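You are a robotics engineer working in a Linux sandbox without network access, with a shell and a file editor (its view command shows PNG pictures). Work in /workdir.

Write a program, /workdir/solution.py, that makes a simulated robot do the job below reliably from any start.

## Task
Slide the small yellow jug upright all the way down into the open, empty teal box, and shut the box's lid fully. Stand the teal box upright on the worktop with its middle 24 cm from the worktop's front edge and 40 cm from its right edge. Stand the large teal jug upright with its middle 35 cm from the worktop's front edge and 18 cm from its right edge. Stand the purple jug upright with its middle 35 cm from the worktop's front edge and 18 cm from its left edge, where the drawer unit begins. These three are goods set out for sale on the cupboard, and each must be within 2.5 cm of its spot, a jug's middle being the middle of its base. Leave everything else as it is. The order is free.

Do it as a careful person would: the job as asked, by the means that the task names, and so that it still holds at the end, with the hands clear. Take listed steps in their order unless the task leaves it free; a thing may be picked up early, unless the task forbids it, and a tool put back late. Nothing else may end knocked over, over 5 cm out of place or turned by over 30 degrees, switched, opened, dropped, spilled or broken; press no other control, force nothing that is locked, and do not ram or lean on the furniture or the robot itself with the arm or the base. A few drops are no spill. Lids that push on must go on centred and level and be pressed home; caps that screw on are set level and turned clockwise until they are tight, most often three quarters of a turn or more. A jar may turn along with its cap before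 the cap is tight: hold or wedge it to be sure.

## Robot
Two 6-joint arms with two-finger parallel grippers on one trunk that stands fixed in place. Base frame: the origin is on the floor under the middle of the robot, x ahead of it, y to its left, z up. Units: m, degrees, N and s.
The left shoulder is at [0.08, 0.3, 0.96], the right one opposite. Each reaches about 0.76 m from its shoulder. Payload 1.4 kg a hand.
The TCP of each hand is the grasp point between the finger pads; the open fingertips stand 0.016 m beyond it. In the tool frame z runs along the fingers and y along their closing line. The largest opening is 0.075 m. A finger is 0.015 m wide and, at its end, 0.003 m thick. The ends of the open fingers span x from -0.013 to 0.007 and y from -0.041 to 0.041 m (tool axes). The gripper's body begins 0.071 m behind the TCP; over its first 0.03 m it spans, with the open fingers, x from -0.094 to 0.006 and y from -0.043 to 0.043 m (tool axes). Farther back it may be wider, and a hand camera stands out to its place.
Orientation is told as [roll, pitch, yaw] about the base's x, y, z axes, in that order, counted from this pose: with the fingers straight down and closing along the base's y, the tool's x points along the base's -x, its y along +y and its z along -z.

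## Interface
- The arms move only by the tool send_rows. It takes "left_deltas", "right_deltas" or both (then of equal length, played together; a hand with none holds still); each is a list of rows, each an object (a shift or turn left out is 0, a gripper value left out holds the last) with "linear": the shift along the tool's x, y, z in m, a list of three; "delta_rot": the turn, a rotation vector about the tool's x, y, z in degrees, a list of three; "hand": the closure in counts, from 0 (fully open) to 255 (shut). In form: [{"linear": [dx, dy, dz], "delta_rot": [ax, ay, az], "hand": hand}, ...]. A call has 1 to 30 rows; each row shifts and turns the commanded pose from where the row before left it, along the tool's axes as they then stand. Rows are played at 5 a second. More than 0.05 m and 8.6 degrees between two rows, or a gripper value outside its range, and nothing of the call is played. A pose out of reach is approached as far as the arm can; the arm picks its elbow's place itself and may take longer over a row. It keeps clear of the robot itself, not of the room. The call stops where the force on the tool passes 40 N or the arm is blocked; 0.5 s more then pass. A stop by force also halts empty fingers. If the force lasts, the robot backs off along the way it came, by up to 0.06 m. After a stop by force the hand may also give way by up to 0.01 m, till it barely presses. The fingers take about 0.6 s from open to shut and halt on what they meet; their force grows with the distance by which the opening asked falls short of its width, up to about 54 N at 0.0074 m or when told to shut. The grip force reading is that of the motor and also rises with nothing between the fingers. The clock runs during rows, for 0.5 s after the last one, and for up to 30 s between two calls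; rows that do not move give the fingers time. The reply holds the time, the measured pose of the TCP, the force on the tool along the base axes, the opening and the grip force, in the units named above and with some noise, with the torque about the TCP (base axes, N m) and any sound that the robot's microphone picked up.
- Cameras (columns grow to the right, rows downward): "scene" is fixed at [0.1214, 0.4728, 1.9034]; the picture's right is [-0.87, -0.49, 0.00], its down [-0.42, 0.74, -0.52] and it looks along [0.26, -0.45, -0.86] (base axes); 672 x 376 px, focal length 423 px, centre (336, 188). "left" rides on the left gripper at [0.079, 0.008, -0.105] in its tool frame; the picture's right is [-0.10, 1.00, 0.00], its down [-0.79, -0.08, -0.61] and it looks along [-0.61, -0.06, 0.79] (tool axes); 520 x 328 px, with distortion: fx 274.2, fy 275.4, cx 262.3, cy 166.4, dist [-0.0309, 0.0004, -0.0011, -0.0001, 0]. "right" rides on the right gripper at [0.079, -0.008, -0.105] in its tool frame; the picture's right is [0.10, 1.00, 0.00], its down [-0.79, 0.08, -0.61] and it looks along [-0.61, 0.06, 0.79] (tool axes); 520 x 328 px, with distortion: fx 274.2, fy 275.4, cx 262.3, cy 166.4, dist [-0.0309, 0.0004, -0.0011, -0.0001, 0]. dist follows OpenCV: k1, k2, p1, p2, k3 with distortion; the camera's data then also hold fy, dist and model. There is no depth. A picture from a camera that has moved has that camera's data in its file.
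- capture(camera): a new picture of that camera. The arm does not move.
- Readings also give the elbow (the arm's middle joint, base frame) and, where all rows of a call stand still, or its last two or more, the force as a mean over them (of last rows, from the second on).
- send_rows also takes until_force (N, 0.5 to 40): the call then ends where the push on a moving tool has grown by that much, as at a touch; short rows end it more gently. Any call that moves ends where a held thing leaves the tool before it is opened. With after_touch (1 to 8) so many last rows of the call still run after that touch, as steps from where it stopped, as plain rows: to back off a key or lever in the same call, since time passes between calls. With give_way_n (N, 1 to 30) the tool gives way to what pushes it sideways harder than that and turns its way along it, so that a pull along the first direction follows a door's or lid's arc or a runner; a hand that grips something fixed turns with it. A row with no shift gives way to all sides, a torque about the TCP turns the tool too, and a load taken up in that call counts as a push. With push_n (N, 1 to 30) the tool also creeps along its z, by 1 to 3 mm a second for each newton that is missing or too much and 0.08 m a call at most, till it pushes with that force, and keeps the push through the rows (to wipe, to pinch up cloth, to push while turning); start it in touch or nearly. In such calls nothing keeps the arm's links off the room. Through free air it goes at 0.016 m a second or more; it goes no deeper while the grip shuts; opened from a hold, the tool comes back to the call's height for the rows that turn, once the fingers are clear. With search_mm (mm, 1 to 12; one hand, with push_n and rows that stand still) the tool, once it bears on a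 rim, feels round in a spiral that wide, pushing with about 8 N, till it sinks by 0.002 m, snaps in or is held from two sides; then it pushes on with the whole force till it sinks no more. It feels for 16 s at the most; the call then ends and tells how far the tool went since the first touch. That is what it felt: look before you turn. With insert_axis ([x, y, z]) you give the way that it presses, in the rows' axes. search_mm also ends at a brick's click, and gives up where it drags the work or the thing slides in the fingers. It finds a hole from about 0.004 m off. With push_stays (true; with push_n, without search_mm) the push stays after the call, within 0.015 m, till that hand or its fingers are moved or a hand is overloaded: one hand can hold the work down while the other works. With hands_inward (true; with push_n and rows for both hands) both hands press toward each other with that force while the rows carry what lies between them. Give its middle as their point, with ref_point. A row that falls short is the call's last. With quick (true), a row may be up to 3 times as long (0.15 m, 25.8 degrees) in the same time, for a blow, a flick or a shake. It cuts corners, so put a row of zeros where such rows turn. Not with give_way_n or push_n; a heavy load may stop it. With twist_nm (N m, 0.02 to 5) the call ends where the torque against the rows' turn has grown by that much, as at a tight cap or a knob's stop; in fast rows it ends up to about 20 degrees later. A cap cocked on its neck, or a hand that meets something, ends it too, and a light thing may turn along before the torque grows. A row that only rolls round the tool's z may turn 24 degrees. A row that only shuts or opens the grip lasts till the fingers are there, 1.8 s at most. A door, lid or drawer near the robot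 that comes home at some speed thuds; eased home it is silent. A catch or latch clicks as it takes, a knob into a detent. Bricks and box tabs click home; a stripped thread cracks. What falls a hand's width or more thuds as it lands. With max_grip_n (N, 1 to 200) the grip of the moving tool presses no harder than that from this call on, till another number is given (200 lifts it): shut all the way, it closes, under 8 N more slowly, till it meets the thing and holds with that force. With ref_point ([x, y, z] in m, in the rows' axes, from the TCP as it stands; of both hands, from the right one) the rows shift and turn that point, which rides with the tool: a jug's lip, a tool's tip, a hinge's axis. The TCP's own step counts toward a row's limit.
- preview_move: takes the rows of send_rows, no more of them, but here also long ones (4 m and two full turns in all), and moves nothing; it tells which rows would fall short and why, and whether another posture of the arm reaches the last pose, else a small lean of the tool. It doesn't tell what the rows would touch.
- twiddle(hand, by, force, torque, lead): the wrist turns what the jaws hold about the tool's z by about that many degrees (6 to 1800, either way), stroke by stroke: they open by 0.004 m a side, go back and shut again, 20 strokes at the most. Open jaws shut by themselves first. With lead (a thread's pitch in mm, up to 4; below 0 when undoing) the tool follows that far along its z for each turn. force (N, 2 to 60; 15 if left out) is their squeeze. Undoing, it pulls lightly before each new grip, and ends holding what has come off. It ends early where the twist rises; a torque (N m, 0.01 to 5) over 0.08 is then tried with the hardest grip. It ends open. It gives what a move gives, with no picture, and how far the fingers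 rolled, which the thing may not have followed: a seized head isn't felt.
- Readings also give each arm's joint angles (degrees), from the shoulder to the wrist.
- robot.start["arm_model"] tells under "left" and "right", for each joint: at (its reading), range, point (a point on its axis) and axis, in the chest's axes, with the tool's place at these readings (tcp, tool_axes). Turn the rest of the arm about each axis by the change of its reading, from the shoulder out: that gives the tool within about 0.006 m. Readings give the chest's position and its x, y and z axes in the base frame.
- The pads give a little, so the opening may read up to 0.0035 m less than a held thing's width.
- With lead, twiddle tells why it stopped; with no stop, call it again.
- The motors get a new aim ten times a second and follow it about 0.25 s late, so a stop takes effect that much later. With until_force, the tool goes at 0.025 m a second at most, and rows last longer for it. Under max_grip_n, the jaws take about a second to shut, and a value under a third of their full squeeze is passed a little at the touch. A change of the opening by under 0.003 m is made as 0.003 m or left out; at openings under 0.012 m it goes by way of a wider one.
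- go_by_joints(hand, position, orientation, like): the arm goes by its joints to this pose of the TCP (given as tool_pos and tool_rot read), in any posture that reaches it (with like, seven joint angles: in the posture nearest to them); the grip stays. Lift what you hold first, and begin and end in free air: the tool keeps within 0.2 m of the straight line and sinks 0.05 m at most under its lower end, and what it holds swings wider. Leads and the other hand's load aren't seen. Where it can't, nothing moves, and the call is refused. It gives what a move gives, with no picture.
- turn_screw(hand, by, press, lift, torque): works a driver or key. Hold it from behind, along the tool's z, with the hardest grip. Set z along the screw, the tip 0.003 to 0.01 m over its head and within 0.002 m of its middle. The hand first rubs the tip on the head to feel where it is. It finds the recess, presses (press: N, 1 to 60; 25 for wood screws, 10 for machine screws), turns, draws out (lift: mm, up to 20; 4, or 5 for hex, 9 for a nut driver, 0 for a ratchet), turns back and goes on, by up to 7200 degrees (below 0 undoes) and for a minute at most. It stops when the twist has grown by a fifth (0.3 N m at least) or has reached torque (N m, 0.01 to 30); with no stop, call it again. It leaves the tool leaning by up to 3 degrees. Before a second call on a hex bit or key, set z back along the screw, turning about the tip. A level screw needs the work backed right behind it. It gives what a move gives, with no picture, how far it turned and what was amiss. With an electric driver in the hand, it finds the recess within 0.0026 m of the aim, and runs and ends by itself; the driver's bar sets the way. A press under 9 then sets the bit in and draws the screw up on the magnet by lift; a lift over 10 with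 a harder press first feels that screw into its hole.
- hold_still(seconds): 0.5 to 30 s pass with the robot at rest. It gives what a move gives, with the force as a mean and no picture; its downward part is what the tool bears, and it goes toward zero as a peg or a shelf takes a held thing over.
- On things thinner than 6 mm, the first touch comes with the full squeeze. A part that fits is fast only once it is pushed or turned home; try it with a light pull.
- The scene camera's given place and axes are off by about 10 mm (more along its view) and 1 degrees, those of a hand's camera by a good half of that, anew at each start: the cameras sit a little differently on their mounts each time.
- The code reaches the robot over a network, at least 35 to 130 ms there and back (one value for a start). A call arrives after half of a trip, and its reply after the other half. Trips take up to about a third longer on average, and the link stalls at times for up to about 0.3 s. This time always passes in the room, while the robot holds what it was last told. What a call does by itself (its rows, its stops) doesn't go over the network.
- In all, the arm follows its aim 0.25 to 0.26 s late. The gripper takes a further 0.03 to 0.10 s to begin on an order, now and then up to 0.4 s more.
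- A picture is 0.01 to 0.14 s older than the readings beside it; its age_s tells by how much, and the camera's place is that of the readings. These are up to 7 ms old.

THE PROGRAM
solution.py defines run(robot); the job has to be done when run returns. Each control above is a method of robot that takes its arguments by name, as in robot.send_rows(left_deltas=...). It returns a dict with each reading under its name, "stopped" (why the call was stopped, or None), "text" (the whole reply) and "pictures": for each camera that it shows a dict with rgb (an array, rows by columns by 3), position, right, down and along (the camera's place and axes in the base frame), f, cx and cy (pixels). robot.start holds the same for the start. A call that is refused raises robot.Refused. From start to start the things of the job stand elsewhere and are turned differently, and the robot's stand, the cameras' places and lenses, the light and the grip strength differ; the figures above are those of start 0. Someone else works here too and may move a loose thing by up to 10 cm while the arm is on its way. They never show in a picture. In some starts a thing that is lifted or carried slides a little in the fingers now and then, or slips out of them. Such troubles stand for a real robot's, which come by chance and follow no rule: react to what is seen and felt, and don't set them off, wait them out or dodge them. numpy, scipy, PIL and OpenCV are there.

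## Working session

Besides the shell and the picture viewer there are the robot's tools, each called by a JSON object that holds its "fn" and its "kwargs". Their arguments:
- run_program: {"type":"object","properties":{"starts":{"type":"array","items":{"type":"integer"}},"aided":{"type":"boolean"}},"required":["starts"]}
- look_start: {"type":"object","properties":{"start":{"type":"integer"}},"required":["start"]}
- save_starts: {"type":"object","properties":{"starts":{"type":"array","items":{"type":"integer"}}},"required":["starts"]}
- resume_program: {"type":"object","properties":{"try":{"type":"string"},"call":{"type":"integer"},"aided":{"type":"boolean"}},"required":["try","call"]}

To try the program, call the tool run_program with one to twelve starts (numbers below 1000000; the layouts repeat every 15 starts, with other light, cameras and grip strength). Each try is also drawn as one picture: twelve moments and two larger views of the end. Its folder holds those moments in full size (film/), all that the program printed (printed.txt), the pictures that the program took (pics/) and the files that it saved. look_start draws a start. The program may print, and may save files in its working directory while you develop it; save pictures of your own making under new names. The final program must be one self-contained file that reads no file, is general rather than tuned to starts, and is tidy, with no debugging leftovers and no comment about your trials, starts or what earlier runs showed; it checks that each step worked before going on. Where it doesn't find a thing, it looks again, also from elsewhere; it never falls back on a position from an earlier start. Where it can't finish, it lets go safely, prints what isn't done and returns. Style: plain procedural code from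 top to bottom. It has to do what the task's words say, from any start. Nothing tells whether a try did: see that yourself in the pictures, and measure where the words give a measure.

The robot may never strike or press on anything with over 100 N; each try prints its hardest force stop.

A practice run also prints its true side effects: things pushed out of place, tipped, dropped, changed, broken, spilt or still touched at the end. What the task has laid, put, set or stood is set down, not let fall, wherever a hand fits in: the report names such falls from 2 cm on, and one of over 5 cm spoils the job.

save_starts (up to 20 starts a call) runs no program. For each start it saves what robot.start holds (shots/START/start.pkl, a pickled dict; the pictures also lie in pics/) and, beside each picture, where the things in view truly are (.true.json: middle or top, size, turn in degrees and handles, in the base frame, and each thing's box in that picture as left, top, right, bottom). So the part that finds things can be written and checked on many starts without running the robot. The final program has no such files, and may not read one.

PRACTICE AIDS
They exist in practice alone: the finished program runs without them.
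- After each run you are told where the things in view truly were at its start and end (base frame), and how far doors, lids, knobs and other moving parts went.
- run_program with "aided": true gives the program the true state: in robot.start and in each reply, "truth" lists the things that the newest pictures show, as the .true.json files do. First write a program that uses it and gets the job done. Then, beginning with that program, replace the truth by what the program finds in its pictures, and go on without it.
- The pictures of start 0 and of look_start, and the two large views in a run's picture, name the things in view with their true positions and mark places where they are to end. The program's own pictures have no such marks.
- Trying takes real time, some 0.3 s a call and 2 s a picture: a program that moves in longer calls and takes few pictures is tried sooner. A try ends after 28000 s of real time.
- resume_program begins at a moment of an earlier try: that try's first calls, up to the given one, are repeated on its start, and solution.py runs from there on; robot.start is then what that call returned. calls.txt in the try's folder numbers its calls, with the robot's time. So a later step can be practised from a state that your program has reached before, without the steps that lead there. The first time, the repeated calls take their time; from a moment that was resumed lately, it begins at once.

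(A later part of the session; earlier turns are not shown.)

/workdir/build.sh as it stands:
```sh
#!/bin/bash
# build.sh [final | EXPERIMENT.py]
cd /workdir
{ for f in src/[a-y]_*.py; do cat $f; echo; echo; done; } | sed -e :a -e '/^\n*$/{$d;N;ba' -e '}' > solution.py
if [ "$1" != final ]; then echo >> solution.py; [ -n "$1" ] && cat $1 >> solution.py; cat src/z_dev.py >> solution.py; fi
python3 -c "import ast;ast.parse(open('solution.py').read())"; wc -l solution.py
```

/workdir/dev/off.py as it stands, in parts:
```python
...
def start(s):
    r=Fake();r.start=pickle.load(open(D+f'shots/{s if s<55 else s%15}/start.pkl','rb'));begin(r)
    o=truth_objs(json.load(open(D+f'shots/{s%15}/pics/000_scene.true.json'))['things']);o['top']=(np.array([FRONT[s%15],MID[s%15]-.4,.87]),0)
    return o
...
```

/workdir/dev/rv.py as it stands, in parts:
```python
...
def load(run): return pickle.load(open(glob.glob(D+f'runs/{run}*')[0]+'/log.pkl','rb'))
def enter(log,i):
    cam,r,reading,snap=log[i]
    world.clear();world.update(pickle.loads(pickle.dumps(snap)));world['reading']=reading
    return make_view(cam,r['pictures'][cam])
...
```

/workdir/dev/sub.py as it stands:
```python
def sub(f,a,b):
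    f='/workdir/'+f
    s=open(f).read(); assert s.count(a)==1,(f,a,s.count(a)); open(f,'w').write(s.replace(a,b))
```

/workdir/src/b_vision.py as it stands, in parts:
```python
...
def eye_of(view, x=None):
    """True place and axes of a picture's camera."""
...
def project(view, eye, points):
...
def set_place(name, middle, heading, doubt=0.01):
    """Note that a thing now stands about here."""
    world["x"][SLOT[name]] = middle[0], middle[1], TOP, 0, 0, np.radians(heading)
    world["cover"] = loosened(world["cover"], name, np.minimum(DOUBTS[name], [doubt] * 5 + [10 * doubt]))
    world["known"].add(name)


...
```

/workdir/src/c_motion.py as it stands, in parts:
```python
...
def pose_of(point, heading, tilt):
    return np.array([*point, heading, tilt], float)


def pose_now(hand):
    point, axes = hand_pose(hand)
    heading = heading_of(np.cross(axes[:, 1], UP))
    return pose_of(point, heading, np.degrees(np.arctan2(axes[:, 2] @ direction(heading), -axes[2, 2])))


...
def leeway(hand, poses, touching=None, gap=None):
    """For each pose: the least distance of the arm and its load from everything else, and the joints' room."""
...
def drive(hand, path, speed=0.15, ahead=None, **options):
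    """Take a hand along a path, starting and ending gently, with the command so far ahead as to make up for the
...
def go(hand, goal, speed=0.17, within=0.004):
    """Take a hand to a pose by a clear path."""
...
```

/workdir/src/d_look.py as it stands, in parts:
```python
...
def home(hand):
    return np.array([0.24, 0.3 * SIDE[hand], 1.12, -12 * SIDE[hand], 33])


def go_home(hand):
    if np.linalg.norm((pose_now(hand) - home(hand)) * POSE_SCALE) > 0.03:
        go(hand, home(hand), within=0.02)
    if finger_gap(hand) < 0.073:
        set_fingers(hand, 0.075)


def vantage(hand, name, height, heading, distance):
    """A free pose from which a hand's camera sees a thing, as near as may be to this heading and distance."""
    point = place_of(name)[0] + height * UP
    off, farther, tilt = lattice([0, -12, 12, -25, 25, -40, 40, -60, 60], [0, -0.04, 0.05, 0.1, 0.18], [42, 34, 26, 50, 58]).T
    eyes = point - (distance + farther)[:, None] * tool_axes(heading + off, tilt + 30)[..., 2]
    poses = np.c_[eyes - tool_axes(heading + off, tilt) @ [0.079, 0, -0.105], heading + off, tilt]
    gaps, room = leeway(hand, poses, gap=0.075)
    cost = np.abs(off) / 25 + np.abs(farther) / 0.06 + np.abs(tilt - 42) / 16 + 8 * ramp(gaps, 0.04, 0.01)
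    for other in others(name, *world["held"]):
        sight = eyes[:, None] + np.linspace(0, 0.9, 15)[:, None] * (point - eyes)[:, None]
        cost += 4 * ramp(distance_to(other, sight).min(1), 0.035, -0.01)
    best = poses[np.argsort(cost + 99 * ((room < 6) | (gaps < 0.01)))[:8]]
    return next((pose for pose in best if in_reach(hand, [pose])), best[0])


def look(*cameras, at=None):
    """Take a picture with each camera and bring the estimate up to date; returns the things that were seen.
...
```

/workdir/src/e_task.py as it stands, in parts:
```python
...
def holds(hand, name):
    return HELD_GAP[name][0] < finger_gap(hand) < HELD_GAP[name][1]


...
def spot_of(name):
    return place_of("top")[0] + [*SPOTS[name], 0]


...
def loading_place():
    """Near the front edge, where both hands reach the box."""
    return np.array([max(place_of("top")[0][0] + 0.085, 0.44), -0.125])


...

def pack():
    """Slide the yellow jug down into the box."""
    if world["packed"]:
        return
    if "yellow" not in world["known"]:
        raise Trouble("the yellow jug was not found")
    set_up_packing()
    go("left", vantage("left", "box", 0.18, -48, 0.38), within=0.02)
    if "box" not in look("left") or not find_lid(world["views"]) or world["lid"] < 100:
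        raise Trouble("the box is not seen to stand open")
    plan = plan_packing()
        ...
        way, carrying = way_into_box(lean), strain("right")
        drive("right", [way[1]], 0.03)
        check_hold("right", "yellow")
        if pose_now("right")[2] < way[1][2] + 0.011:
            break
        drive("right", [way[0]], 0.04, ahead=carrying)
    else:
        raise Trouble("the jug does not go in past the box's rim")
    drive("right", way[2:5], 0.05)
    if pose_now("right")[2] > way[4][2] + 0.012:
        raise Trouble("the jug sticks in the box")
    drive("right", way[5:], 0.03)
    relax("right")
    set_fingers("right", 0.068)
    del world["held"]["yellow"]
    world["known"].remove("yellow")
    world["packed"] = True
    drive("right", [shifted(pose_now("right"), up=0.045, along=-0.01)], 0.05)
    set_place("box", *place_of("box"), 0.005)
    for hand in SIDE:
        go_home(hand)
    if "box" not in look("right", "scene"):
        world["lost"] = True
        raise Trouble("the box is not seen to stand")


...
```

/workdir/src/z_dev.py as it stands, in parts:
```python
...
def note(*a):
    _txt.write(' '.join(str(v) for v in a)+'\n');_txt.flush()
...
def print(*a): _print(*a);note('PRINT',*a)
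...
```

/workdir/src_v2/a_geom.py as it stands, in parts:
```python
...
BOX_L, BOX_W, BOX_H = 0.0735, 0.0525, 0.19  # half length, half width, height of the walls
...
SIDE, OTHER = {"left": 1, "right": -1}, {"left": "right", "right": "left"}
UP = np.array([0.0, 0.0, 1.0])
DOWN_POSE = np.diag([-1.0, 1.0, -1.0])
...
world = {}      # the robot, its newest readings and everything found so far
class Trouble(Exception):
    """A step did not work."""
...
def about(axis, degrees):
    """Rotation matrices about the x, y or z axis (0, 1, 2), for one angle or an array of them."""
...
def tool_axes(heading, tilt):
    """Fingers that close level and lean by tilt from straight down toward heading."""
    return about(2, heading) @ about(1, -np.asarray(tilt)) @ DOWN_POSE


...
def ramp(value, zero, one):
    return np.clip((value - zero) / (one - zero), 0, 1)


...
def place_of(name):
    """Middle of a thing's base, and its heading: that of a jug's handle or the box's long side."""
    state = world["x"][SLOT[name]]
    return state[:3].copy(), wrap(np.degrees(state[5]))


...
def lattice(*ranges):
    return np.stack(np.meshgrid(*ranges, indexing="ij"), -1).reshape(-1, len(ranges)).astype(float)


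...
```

View /workdir/runs/019_start209/film.png

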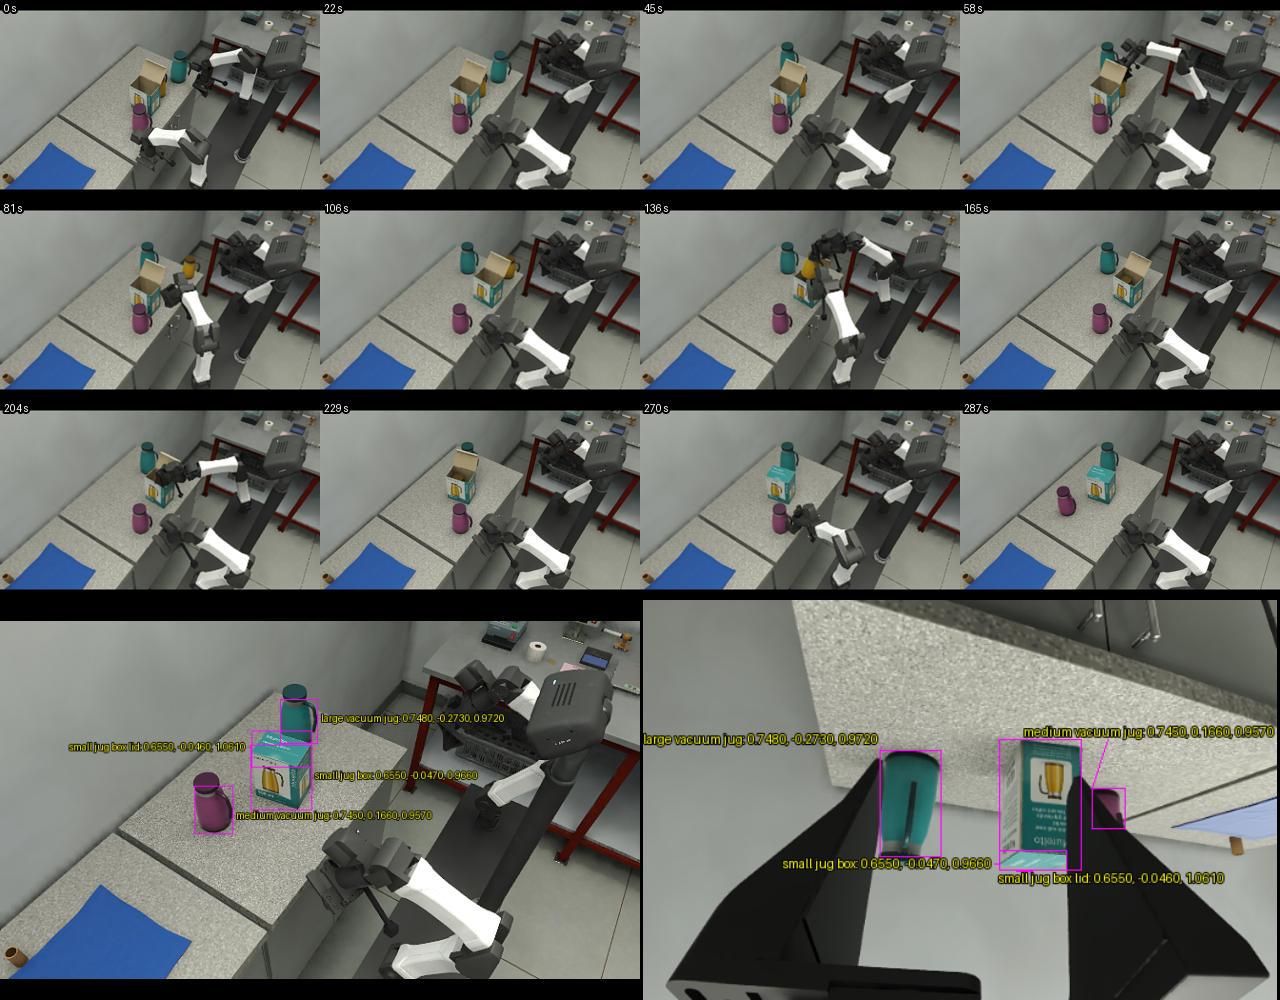

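```bash
cd /workdir && cat dev/rv.py && cat dev/sub.py && ls runs | tr '\n' ' ' | cut -c1-1500; du -sh runs; df -h /workdir | tail -1
```

```text
# usage: rv.py RUN look... : redo study on logged pictures and draw them (red: model, green: edges used); -t puts things at their truth first
from off import *
import sys
def load(run): return pickle.load(open(glob.glob(D+f'runs/{run}*')[0]+'/log.pkl','rb'))
def enter(log,i):
    cam,r,reading,snap=log[i]
    world.clear();world.update(pickle.loads(pickle.dumps(snap)));world['reading']=reading
    return make_view(cam,r['pictures'][cam])
def terr(n):
    t=world.get('truth',{}).get(n)
    if t is None: return ''
    p,h=place_of(n);return f"{n[:2]}:{((p-t[0])*1000).round(1)} {wrap(h-t[1]):.1f}"
if __name__=='__main__':
    log=load(sys.argv[1]);ims=[]
    for i in sys.argv[2:]:
        v=enter(log,int(i));study(v)
        print(i,v['camera'],{k:(len(f['points']),round(f['share'],2)) for k,f in v['fits'].items()},*[terr(n) for n in THINGS])
        ims.append(drawv(v,1.5))
    mont(ims,2)
def sub(f,a,b):
    f='/workdir/'+f
    s=open(f).read(); assert s.count(a)==1,(f,a,s.count(a)); open(f,'w').write(s.replace(a,b))
002_start1 003_start5 004_start10 004_start2 007_start2 008_start2 009_start2 010_start2 011_start2 012_start2 013_start2 014_start2 015_start100 015_start101 015_start102 015_start103 015_start104 015_start105 016_start106 016_start107 016_start108 016_start109 016_start110 016_start111 016_start112 016_start113 016_start114 016_start115 016_start116 016_start117 017_start110 018_start5 019_start200 019_start201 019_start202 019_start203 019_start204 019_start205 019_start206 019_start207 019_start208 019_start209 019_start210 019_start211 
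1.8G	runs
/dev/vda        252G  3.3G   78G   5% /
```

```bash
cd /workdir && cat dev/sim.py; cat dev/jumps.py; cat dev/snap.py
```

```text
# kinematic dry run of the task logic with perfect sight: sim.py LAYOUT[:seed]...
from off import *
import sys
_route=route
def simulate(s,seed=None):
    o=start(s);rng=np.random.default_rng(seed or 0)
    class R: Refused=KeyError
    world['robot']=R;world['reading']=dict(world['reading']);world['cover']*=1e-6
    for n in THINGS+('top',): set_place(n,*o[n],0.001)
    out=[];T=[0];G=run.__globals__
    def put(hand,p):
        A=tool_axes(*p[3:]);M=A@DOWN_POSE
        world['reading'][hand+'_tool_pos']=p[:3];world['reading'][hand+'_tool_rot']=np.degrees([np.arctan2(M[2,1],M[2,2]),-np.arcsin(M[2,0]),np.arctan2(M[1,0],M[0,0])])
        world['command'][hand]=read_pose(hand);follow_loads()
    def drive(hand,path,speed=0.15,ahead=None,**k):
        P=np.array([pose_now(hand),*path]);T[0]+=0.9+np.linalg.norm(np.diff(P,axis=0)*POSE_SCALE,axis=1).sum()/speed
        room=filled(hand,(P[:-1]+np.linspace(0,1,8)[:,None,None]*np.diff(P,axis=0)).reshape(-1,5),0.05)[2].min()
        if room<1.5: out.append(f'!room{room:.0f}@{sys._getframe(1).f_code.co_name}')
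        put(hand,P[-1]);return True
    def route(hand,a,b,level=False,gap=None):
        t=time.time();p=_route(hand,a,b,level,gap)
        if p is None: out.append(f'(noroute {time.time()-t:.0f}s)')
        else:
            P=np.array([a,*p]);g=leeway(hand,(P[:-1]+np.linspace(0,1,30)[:,None,None]*np.diff(P,axis=0)).reshape(-1,5),gap=gap)[0].min()
            if g<0.007 or len(p)>2: out.append(f'(route {len(p)} g{g*1000:.0f})')
        return p
    def set_fingers(hand,gap,force=200):
        if gap==0 and force<200: L=sys._getframe(1).f_locals;out.append(f"\n   lid {hand} h{L['heading']} t{L['tilt']} c{L['cost']:.1f}")
        if gap==0 and force==200:
            n=min(others(),key=lambda n:np.linalg.norm(grip_pose(n,*pose_now(hand)[3:])[:3]-pose_now(hand)[:3]));gap=np.mean(HELD_GAP[n])
            p=pose_now(hand);out.append(f'\n   {hand[0]}:{n} h{p[3]:.0f} t{p[4]:.0f}')
        world['reading'][hand+'_finger_gap']=gap;return gap
    shove=[THINGS[rng.integers(4)]] if seed else []
    def shove_now(n):
        m,h=place_of(n);f,r,_=place_of('top')[0]
        for _ in range(100):
            q=m+rng.uniform(0.04,0.1)*direction(rng.uniform(0,360));hh=h+rng.uniform(-15,15);P,S=thing_balls(n)
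            if f+0.075<q[0]<f+0.3 and r+0.06<q[1]<r+0.74 and min((distance_to(k,q+P@about(2,hh).T)-S).min() for k in others(n))>0.015:
                set_place(n,q,hh,0.001);out.append(f'\n   SHOVE {n} {(q-m)[:2].round(2)}');return
    def look(*c,at=None):
        if shove and sys._getframe(1).f_code.co_name=='look_before' and sys._getframe(1).f_locals['name']==shove[0]: shove_now(shove.pop())
        world['views']=[];return set(world['known'])
    _let=_let_go
    def let_go(hand,name):
        _let(hand,name);m,h=place_of(name);out.append(f'->({m[0]:.3f},{m[1]:.3f},{h:.0f}) hand h{pose_now(hand)[3]:.0f}')
    def plan_packing():
        p=_plan_packing()
        if sys._getframe(1).f_code.co_name=='pack' and p: out.append(f'\n   lean {p[1]}')
        return p
    def survey():
        for h in SIDE: put(h,home(h))
    G.update(in_reach=lambda h,p:True,drive=drive,route=route,set_fingers=set_fingers,look=look,survey=survey,relax=lambda h:None,find_lid=lambda v:True,let_go=let_go,begin=lambda r:None,plan_packing=plan_packing,print=lambda *a:out.append('\n   '+' '.join(map(str,a)).replace('np.float64','')))
    t=time.time();run(R);del G['print'];G['begin']=_begin
    print(f'== {s} {seed} cpu {time.time()-t:.0f}s robot {T[0]:.0f}s',' '.join(out).replace('\n  ',' |'),flush=True)
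_let_go=let_go;_begin=begin;_plan_packing=plan_packing
for a in sys.argv[1:]: simulate(*map(int,a.split(':')))
# truth changes of things that were not being held, and held things that slid
import sys,glob,re,numpy as np
for a in sys.argv[1:]:
  for r in sorted(glob.glob(f'/workdir/runs/{a}*')):
    last={};out=[];held=False;n=0
    for line in open(r+'/log.txt'):
        m=re.match(r'  #(\d+) .* g([\d.]+)/(\d+)',line)
        was=held
        if m: n=m[1];held=int(m[3])>20
        for k,v in re.findall(r'T:(te|pu|ye|bo)\(([^)]*)\)',line):
            p=np.array([float(t.strip('t')) for t in v.split(',')])
            if k in last and m and not(held or was) and (np.linalg.norm(p[:2]-last[k][:2])>0.006 or p[4]>3): out.append(f'#{n}:{k}{last[k][:2]}->{p}')
            last[k]=p
    print(r[-12:],*out[:5])
# usage: snap.py RUN LOOKINDEX -> exp/snap.py (restores the world as it was at that picture)
import pickle,sys,base64,zlib
log=pickle.load(open(sys.argv[1]+'/log.pkl','rb'));cam,r,reading,snap=log[int(sys.argv[2])]
snap=dict(snap);snap['reading']=reading
b=base64.b64encode(zlib.compress(pickle.dumps(snap))).decode()
open('/workdir/exp/snap.py','w').write(f"def restore(robot):\n    import pickle,base64,zlib\n    world.update(pickle.loads(zlib.decompress(base64.b64decode('{b}'))),robot=robot)\n")
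print(cam,r.get('time'),reading['time'],len(b))
```

```bash
cd /workdir/dev && cat off.py | cut -c1-200 | head -40; cat > inb.py <<'EOF'
# pictures just after packing (box crops), and the same before it
from rv import *
ims=[]
for run in sys.argv[1:]:
    log=load(run)
    k=next(i for i,l in enumerate(log) if l[3]['packed'])
    for i in (k,k+1,k+2):
        v=enter(log,i);eye=eye_of(v)
        c=project(v,eye,place_of('box')[0]+0.17*UP).astype(int)
        s=60 if v['camera']!='scene' else 45
        im=np.pad(log[i][1]['pictures'][v['camera']]['rgb'],((200,200),(200,200),(0,0)))[c[1]+200-s:c[1]+200+s,c[0]+200-s:c[0]+200+s]
        ims.append(cv2.resize(im,(200,200),interpolation=cv2.INTER_CUBIC)[...,::-1])
rows=[np.hstack(ims[i:i+6]) for i in range(0,len(ims),6)]
cv2.imwrite('/workdir/z.png',np.vstack(rows))
EOF
OMP_NUM_THREADS=1 python3 inb.py 019_start200 019_start201 019_start202 019_start203 019_start205 019_start206 019_start208 019_start211
```

```text
import pickle,json,time,sys,os,glob
import numpy as np, cv2
np.set_printoptions(precision=4,suppress=True,linewidth=200)
D=os.path.dirname(os.path.abspath(__file__))+'/../'
for f in sorted(glob.glob(D+'src/[a-y]_*.py')): exec(compile(open(f).read(),f,'exec'))
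from vis0 import truth_objs,FRONT,MID
class Fake: pass
def start(s):
    r=Fake();r.start=pickle.load(open(D+f'shots/{s if s<55 else s%15}/start.pkl','rb'));begin(r)
    o=truth_objs(json.load(open(D+f'shots/{s%15}/pics/000_scene.true.json'))['things']);o['top']=(np.array([FRONT[s%15],MID[s%15]-.4,.87]),0)
    return o
def errs(objs):
    return ' '.join(f"{n[:2]}:{((place_of(n)[0]-objs[n][0])[:2]*1000).round(1)}"+(f"{wrap(place_of(n)[1]-objs[n][1]):.1f}" if n in('box','top') else '') for n in THINGS+('top',) if n in world['known']
def drawv(view,s=2,mask=None):
    im=(np.clip(view['image'][:,:,::-1]*0.62,0,1)**0.8*255)
    eye=eye_of(view)
    if mask: im[...,0]+=50*(1-open_sight(view,eye,mask))
    im=cv2.resize(np.clip(im,0,255).astype(np.uint8),None,fx=s,fy=s,interpolation=cv2.INTER_CUBIC)
    for n in world['known']:
        m=place_of(n)[0];A=axes_of(n);e=outline(n,(eye[0]-m)@A)
        if e is None: continue
        P=e[0] if n not in JUGS else np.vstack([e[0],handle_line(n)])
        for p in project(view,eye,P@A.T+m): cv2.circle(im,tuple(np.round((p+0.5)*s-0.5).astype(int).tolist()),1,(0,0,255),-1)
    for n,f in view.get('fits',{}).items():
        for p in f['found']: cv2.circle(im,tuple(np.round((p+0.5)*s-0.5).astype(int).tolist()),1,(0,255,0),-1)
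    return im if view['camera']=='scene' else im[::-1,::-1].copy()
def mont(ims,cols,out=D+'z.png'):
    H=max(i.shape[0] for i in ims);W=max(i.shape[1] for i in ims)
    ims=[cv2.copyMakeBorder(i,0,H-i.shape[0],0,W-i.shape[1],0) for i in ims]
    while len(ims)%cols: ims.append(np.zeros_like(ims[0]))
    cv2.imwrite(out,np.vstack([np.hstack(ims[i:i+cols]) for i in range(0,len(ims),cols)]))
```

View /workdir/z.png

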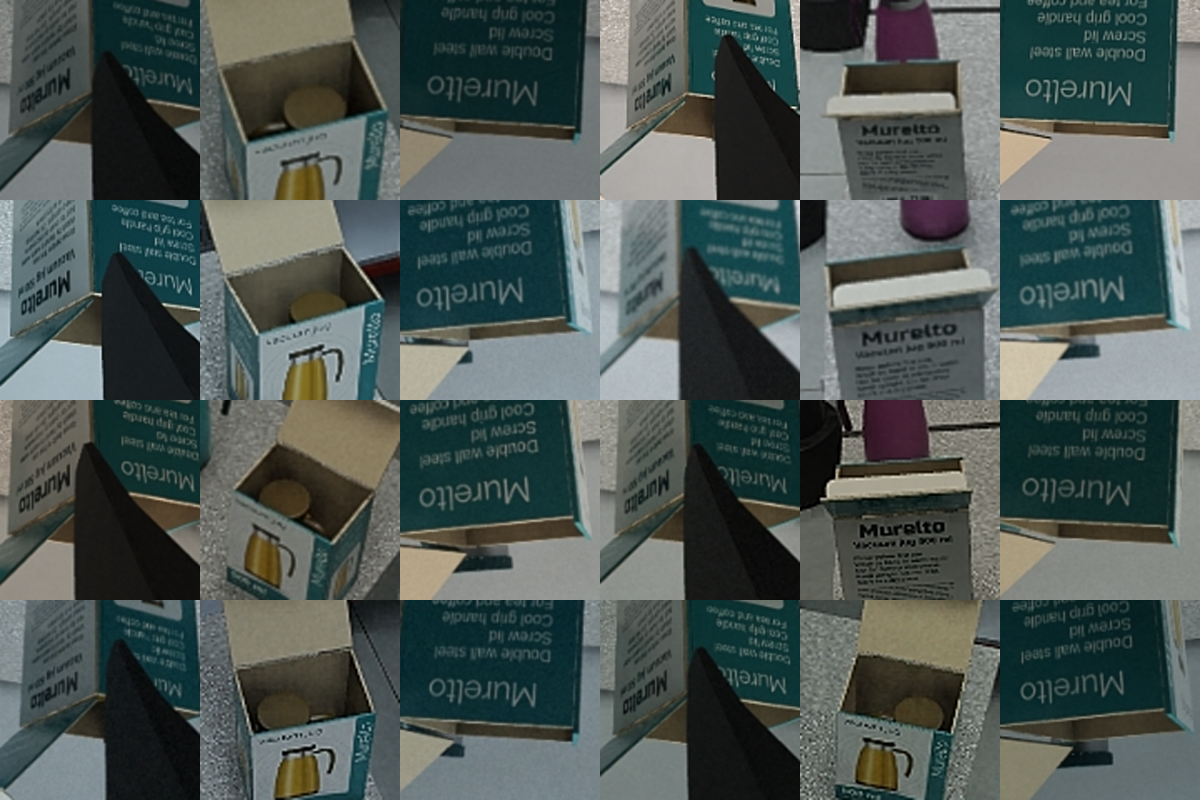

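```bash
cd /workdir && rm -rf src_v3 && cp -r src src_v3 && cd dev && python3 - <<'EOF'
from sub import sub
sub('src/d_look.py','''def vantage(hand, name, height, heading, distance):
    """A free pose from which a hand's camera sees a thing, as near as may be to this heading and distance."""
    point = place_of(name)[0] + height * UP
    off, farther, tilt = lattice([0, -12, 12, -25, 25, -40, 40, -60, 60], [0, -0.04, 0.05, 0.1, 0.18], [42, 34, 26, 50, 58]).T
    eyes = point - (distance + farther)[:, None] * tool_axes(heading + off, tilt + 30)[..., 2]
    poses = np.c_[eyes - tool_axes(heading + off, tilt) @ [0.079, 0, -0.105], heading + off, tilt]
    gaps, room = leeway(hand, poses, gap=0.075)
    cost = np.abs(off) / 25 + np.abs(farther) / 0.06 + np.abs(tilt - 42) / 16 + 8 * ramp(gaps, 0.04, 0.01)
''','''def vantage(hand, name, height, heading, distance, tilt=42):
    """A free pose from which a hand's camera sees a thing, as near as may be to this heading, distance and tilt."""
    point = place_of(name)[0] + height * UP
    off, farther, flatter = lattice([0, -12, 12, -25, 25, -40, 40, -60, 60], [0, -0.04, 0.05, 0.1, 0.18],
                                    [0, -8, -16, 8, 16]).T
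    headings, tilts = heading + off, tilt + flatter
    eyes = point - (distance + farther)[:, None] * tool_axes(headings, tilts + 30)[..., 2]
    poses = np.c_[eyes - tool_axes(headings, tilts) @ [0.079, 0, -0.105], headings, tilts]
    gaps, room = leeway(hand, poses, gap=0.075)
    cost = np.abs(off) / 25 + np.abs(farther) / 0.06 + np.abs(flatter) / 16 + 8 * ramp(gaps, 0.04, 0.01)
''')
EOF
cat > pk.py <<'EOF'
from off import *
for s in range(15):
    o=start(s);world['cover']*=1e-6
    set_place('top',*o['top'],0.001);set_place('teal',spot_of('teal'),180,0.001);set_place('box',loading_place(),3,0.001)
    G=vantage.__globals__;G['in_reach']=lambda h,p:True
    for hand in SIDE:
        p=home(hand);A=tool_axes(*p[3:]);M=A@DOWN_POSE;world['reading']=dict(world['reading'])
        world['reading'][hand+'_tool_pos']=p[:3];world['reading'][hand+'_tool_rot']=np.degrees([np.arctan2(M[2,1],M[2,2]),-np.arcsin(M[2,0]),np.arctan2(M[1,0],M[0,0])])
    out=[]
    for tilt in (10,14):
        p=vantage('right','box',0.15,3,0.27,tilt);out.append((p.round(3),np.round(leeway('right',p),3)))
    if s in (0,1,6): print(s,place_of('box')[0],*out)
EOF
python3 pk.py
```

```text
0 [ 0.44  -0.125  0.87 ] (array([ 0.337, -0.153,  1.111, 15.   , 26.   ]), array([0.02 , 7.761])) (array([ 0.327, -0.131,  1.104,  3.   , 30.   ]), array([ 0.038, 10.872]))
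1 [ 0.45  -0.125  0.87 ] (array([ 0.347, -0.153,  1.111, 15.   , 26.   ]), array([0.02, 7.77])) (array([ 0.337, -0.131,  1.104,  3.   , 30.   ]), array([ 0.038, 11.214]))
6 [ 0.5   -0.125  0.87 ] (array([ 0.426, -0.129,  1.089,  3.   , 26.   ]), array([0.012, 6.706])) (array([ 0.387, -0.131,  1.104,  3.   , 30.   ]), array([ 0.038, 11.292]))
```

```bash
cd /workdir && cp src_v3/d_look.py src/d_look.py && cd dev && python3 - <<'EOF'
from sub import sub
sub('src/d_look.py','''    off, farther, tilt = lattice([0, -12, 12, -25, 25, -40, 40, -60, 60], [0, -0.04, 0.05, 0.1, 0.18], [42, 34, 26, 50, 58]).T
''','''    off, farther, tilt = lattice([0, -12, 12, -25, 25, -40, 40, -60, 60], [0, -0.04, 0.05, 0.1, 0.18],
                                 [42, 34, 26, 50, 58]).T
''')
s=open('pk.py').read()
s=s[:s.index("    for tilt in")]+'''    for x,z,tilt in ((-.035,.24,34),(-.035,.24,38),(-.02,.245,38),(-.02,.25,42),(-.01,.26,42)):
        p=pose_of(place_of('box')[0]+about(2,3)@[x,0,z],3,tilt);c=p[:3]+tool_axes(3,tilt)@[.079,0,-.105]-place_of('box')[0]
        out.append(f"\\n {x,z,tilt} {np.round(leeway('right',p),3)} sees x>{-BOX_L+0.037*(-BOX_L-c[0])/(c[2]-BOX_H):.3f} near lid edge at {np.degrees(np.arctan2(-0.03-c[0],c[2]-.153))-tilt:.0f}")
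    if s in (0,1,6): print(s,place_of('box')[0],*out)
'''
open('pk.py','w').write(s)
EOF
python3 pk.py
```

```text
0 [ 0.44  -0.125  0.87 ] 
 (-0.035, 0.24, 34) [ 0.027 14.833] sees x>-0.039 near lid edge at 11 
 (-0.035, 0.24, 38) [ 0.027 20.995] sees x>-0.035 near lid edge at 9 
 (-0.02, 0.245, 38) [ 0.031 19.385] sees x>-0.043 near lid edge at 5 
 (-0.02, 0.25, 42) [ 0.034 24.494] sees x>-0.041 near lid edge at 2 
 (-0.01, 0.26, 42) [ 0.041 21.556] sees x>-0.048 near lid edge at -3
1 [ 0.45  -0.125  0.87 ] 
 (-0.035, 0.24, 34) [ 0.027 14.515] sees x>-0.039 near lid edge at 11 
 (-0.035, 0.24, 38) [ 0.027 20.937] sees x>-0.035 near lid edge at 9 
 (-0.02, 0.245, 38) [ 0.031 19.106] sees x>-0.043 near lid edge at 5 
 (-0.02, 0.25, 42) [ 0.034 24.435] sees x>-0.041 near lid edge at 2 
 (-0.01, 0.26, 42) [ 0.041 21.295] sees x>-0.048 near lid edge at -3
6 [ 0.5   -0.125  0.87 ] 
 (-0.035, 0.24, 34) [0.027 9.861] sees x>-0.039 near lid edge at 11 
 (-0.035, 0.24, 38) [ 0.027 18.463] sees x>-0.035 near lid edge at 9 
 (-0.02, 0.245, 38) [ 0.031 14.817] sees x>-0.043 near lid edge at 5 
 (-0.02, 0.25, 42) [ 0.034 21.906] sees x>-0.041 near lid edge at 2 
 (-0.01, 0.26, 42) [ 0.041 16.954] sees x>-0.048 near lid edge at -3
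```

```bash
cd /workdir/dev && python3 - <<'EOF'
from sub import sub
sub('src/e_task.py','''def pack():
    """Slide the yellow jug down into the box."""
''','''def jug_in_box():
    """Look down into the box; tells whether the yellow jug's lid shows there."""
    middle, facing = place_of("box")
    go("right", pose_of(middle + about(2, facing) @ [-0.04, 0, BOX_H + 0.055], facing, 36), 0.1, within=0.01)
    look("right")
    go_home("right")
    return True


def pack():
    """Slide the yellow jug down into the box."""
''')
sub('src/e_task.py','''    drive("right", way[2:5], 0.05)
    if pose_now("right")[2] > way[4][2] + 0.012:
        raise Trouble("the jug sticks in the box")
    drive("right", way[5:], 0.03)
''','''    drive("right", way[2:5], 0.05)
    if holds("right", "yellow"):
        if pose_now("right")[2] > way[4][2] + 0.012:
            raise Trouble("the jug sticks in the box")
        drive("right", way[5:], 0.03)
''')
sub('src/e_task.py','''    set_place("box", *place_of("box"), 0.005)
    for hand in SIDE:
        go_home(hand)
''','''    set_place("box", *place_of("box"), 0.005)
    go_home("left")
    jug_in_box()
''')
EOF
cd /workdir && cat > exp/peek.py <<'EOF'
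_sup=set_up_packing
def set_up_packing():
    _sup();note('PEEK',len(_log));jug_in_box()
EOF
./build.sh exp/peek.py
```

```text
1649 solution.py
```

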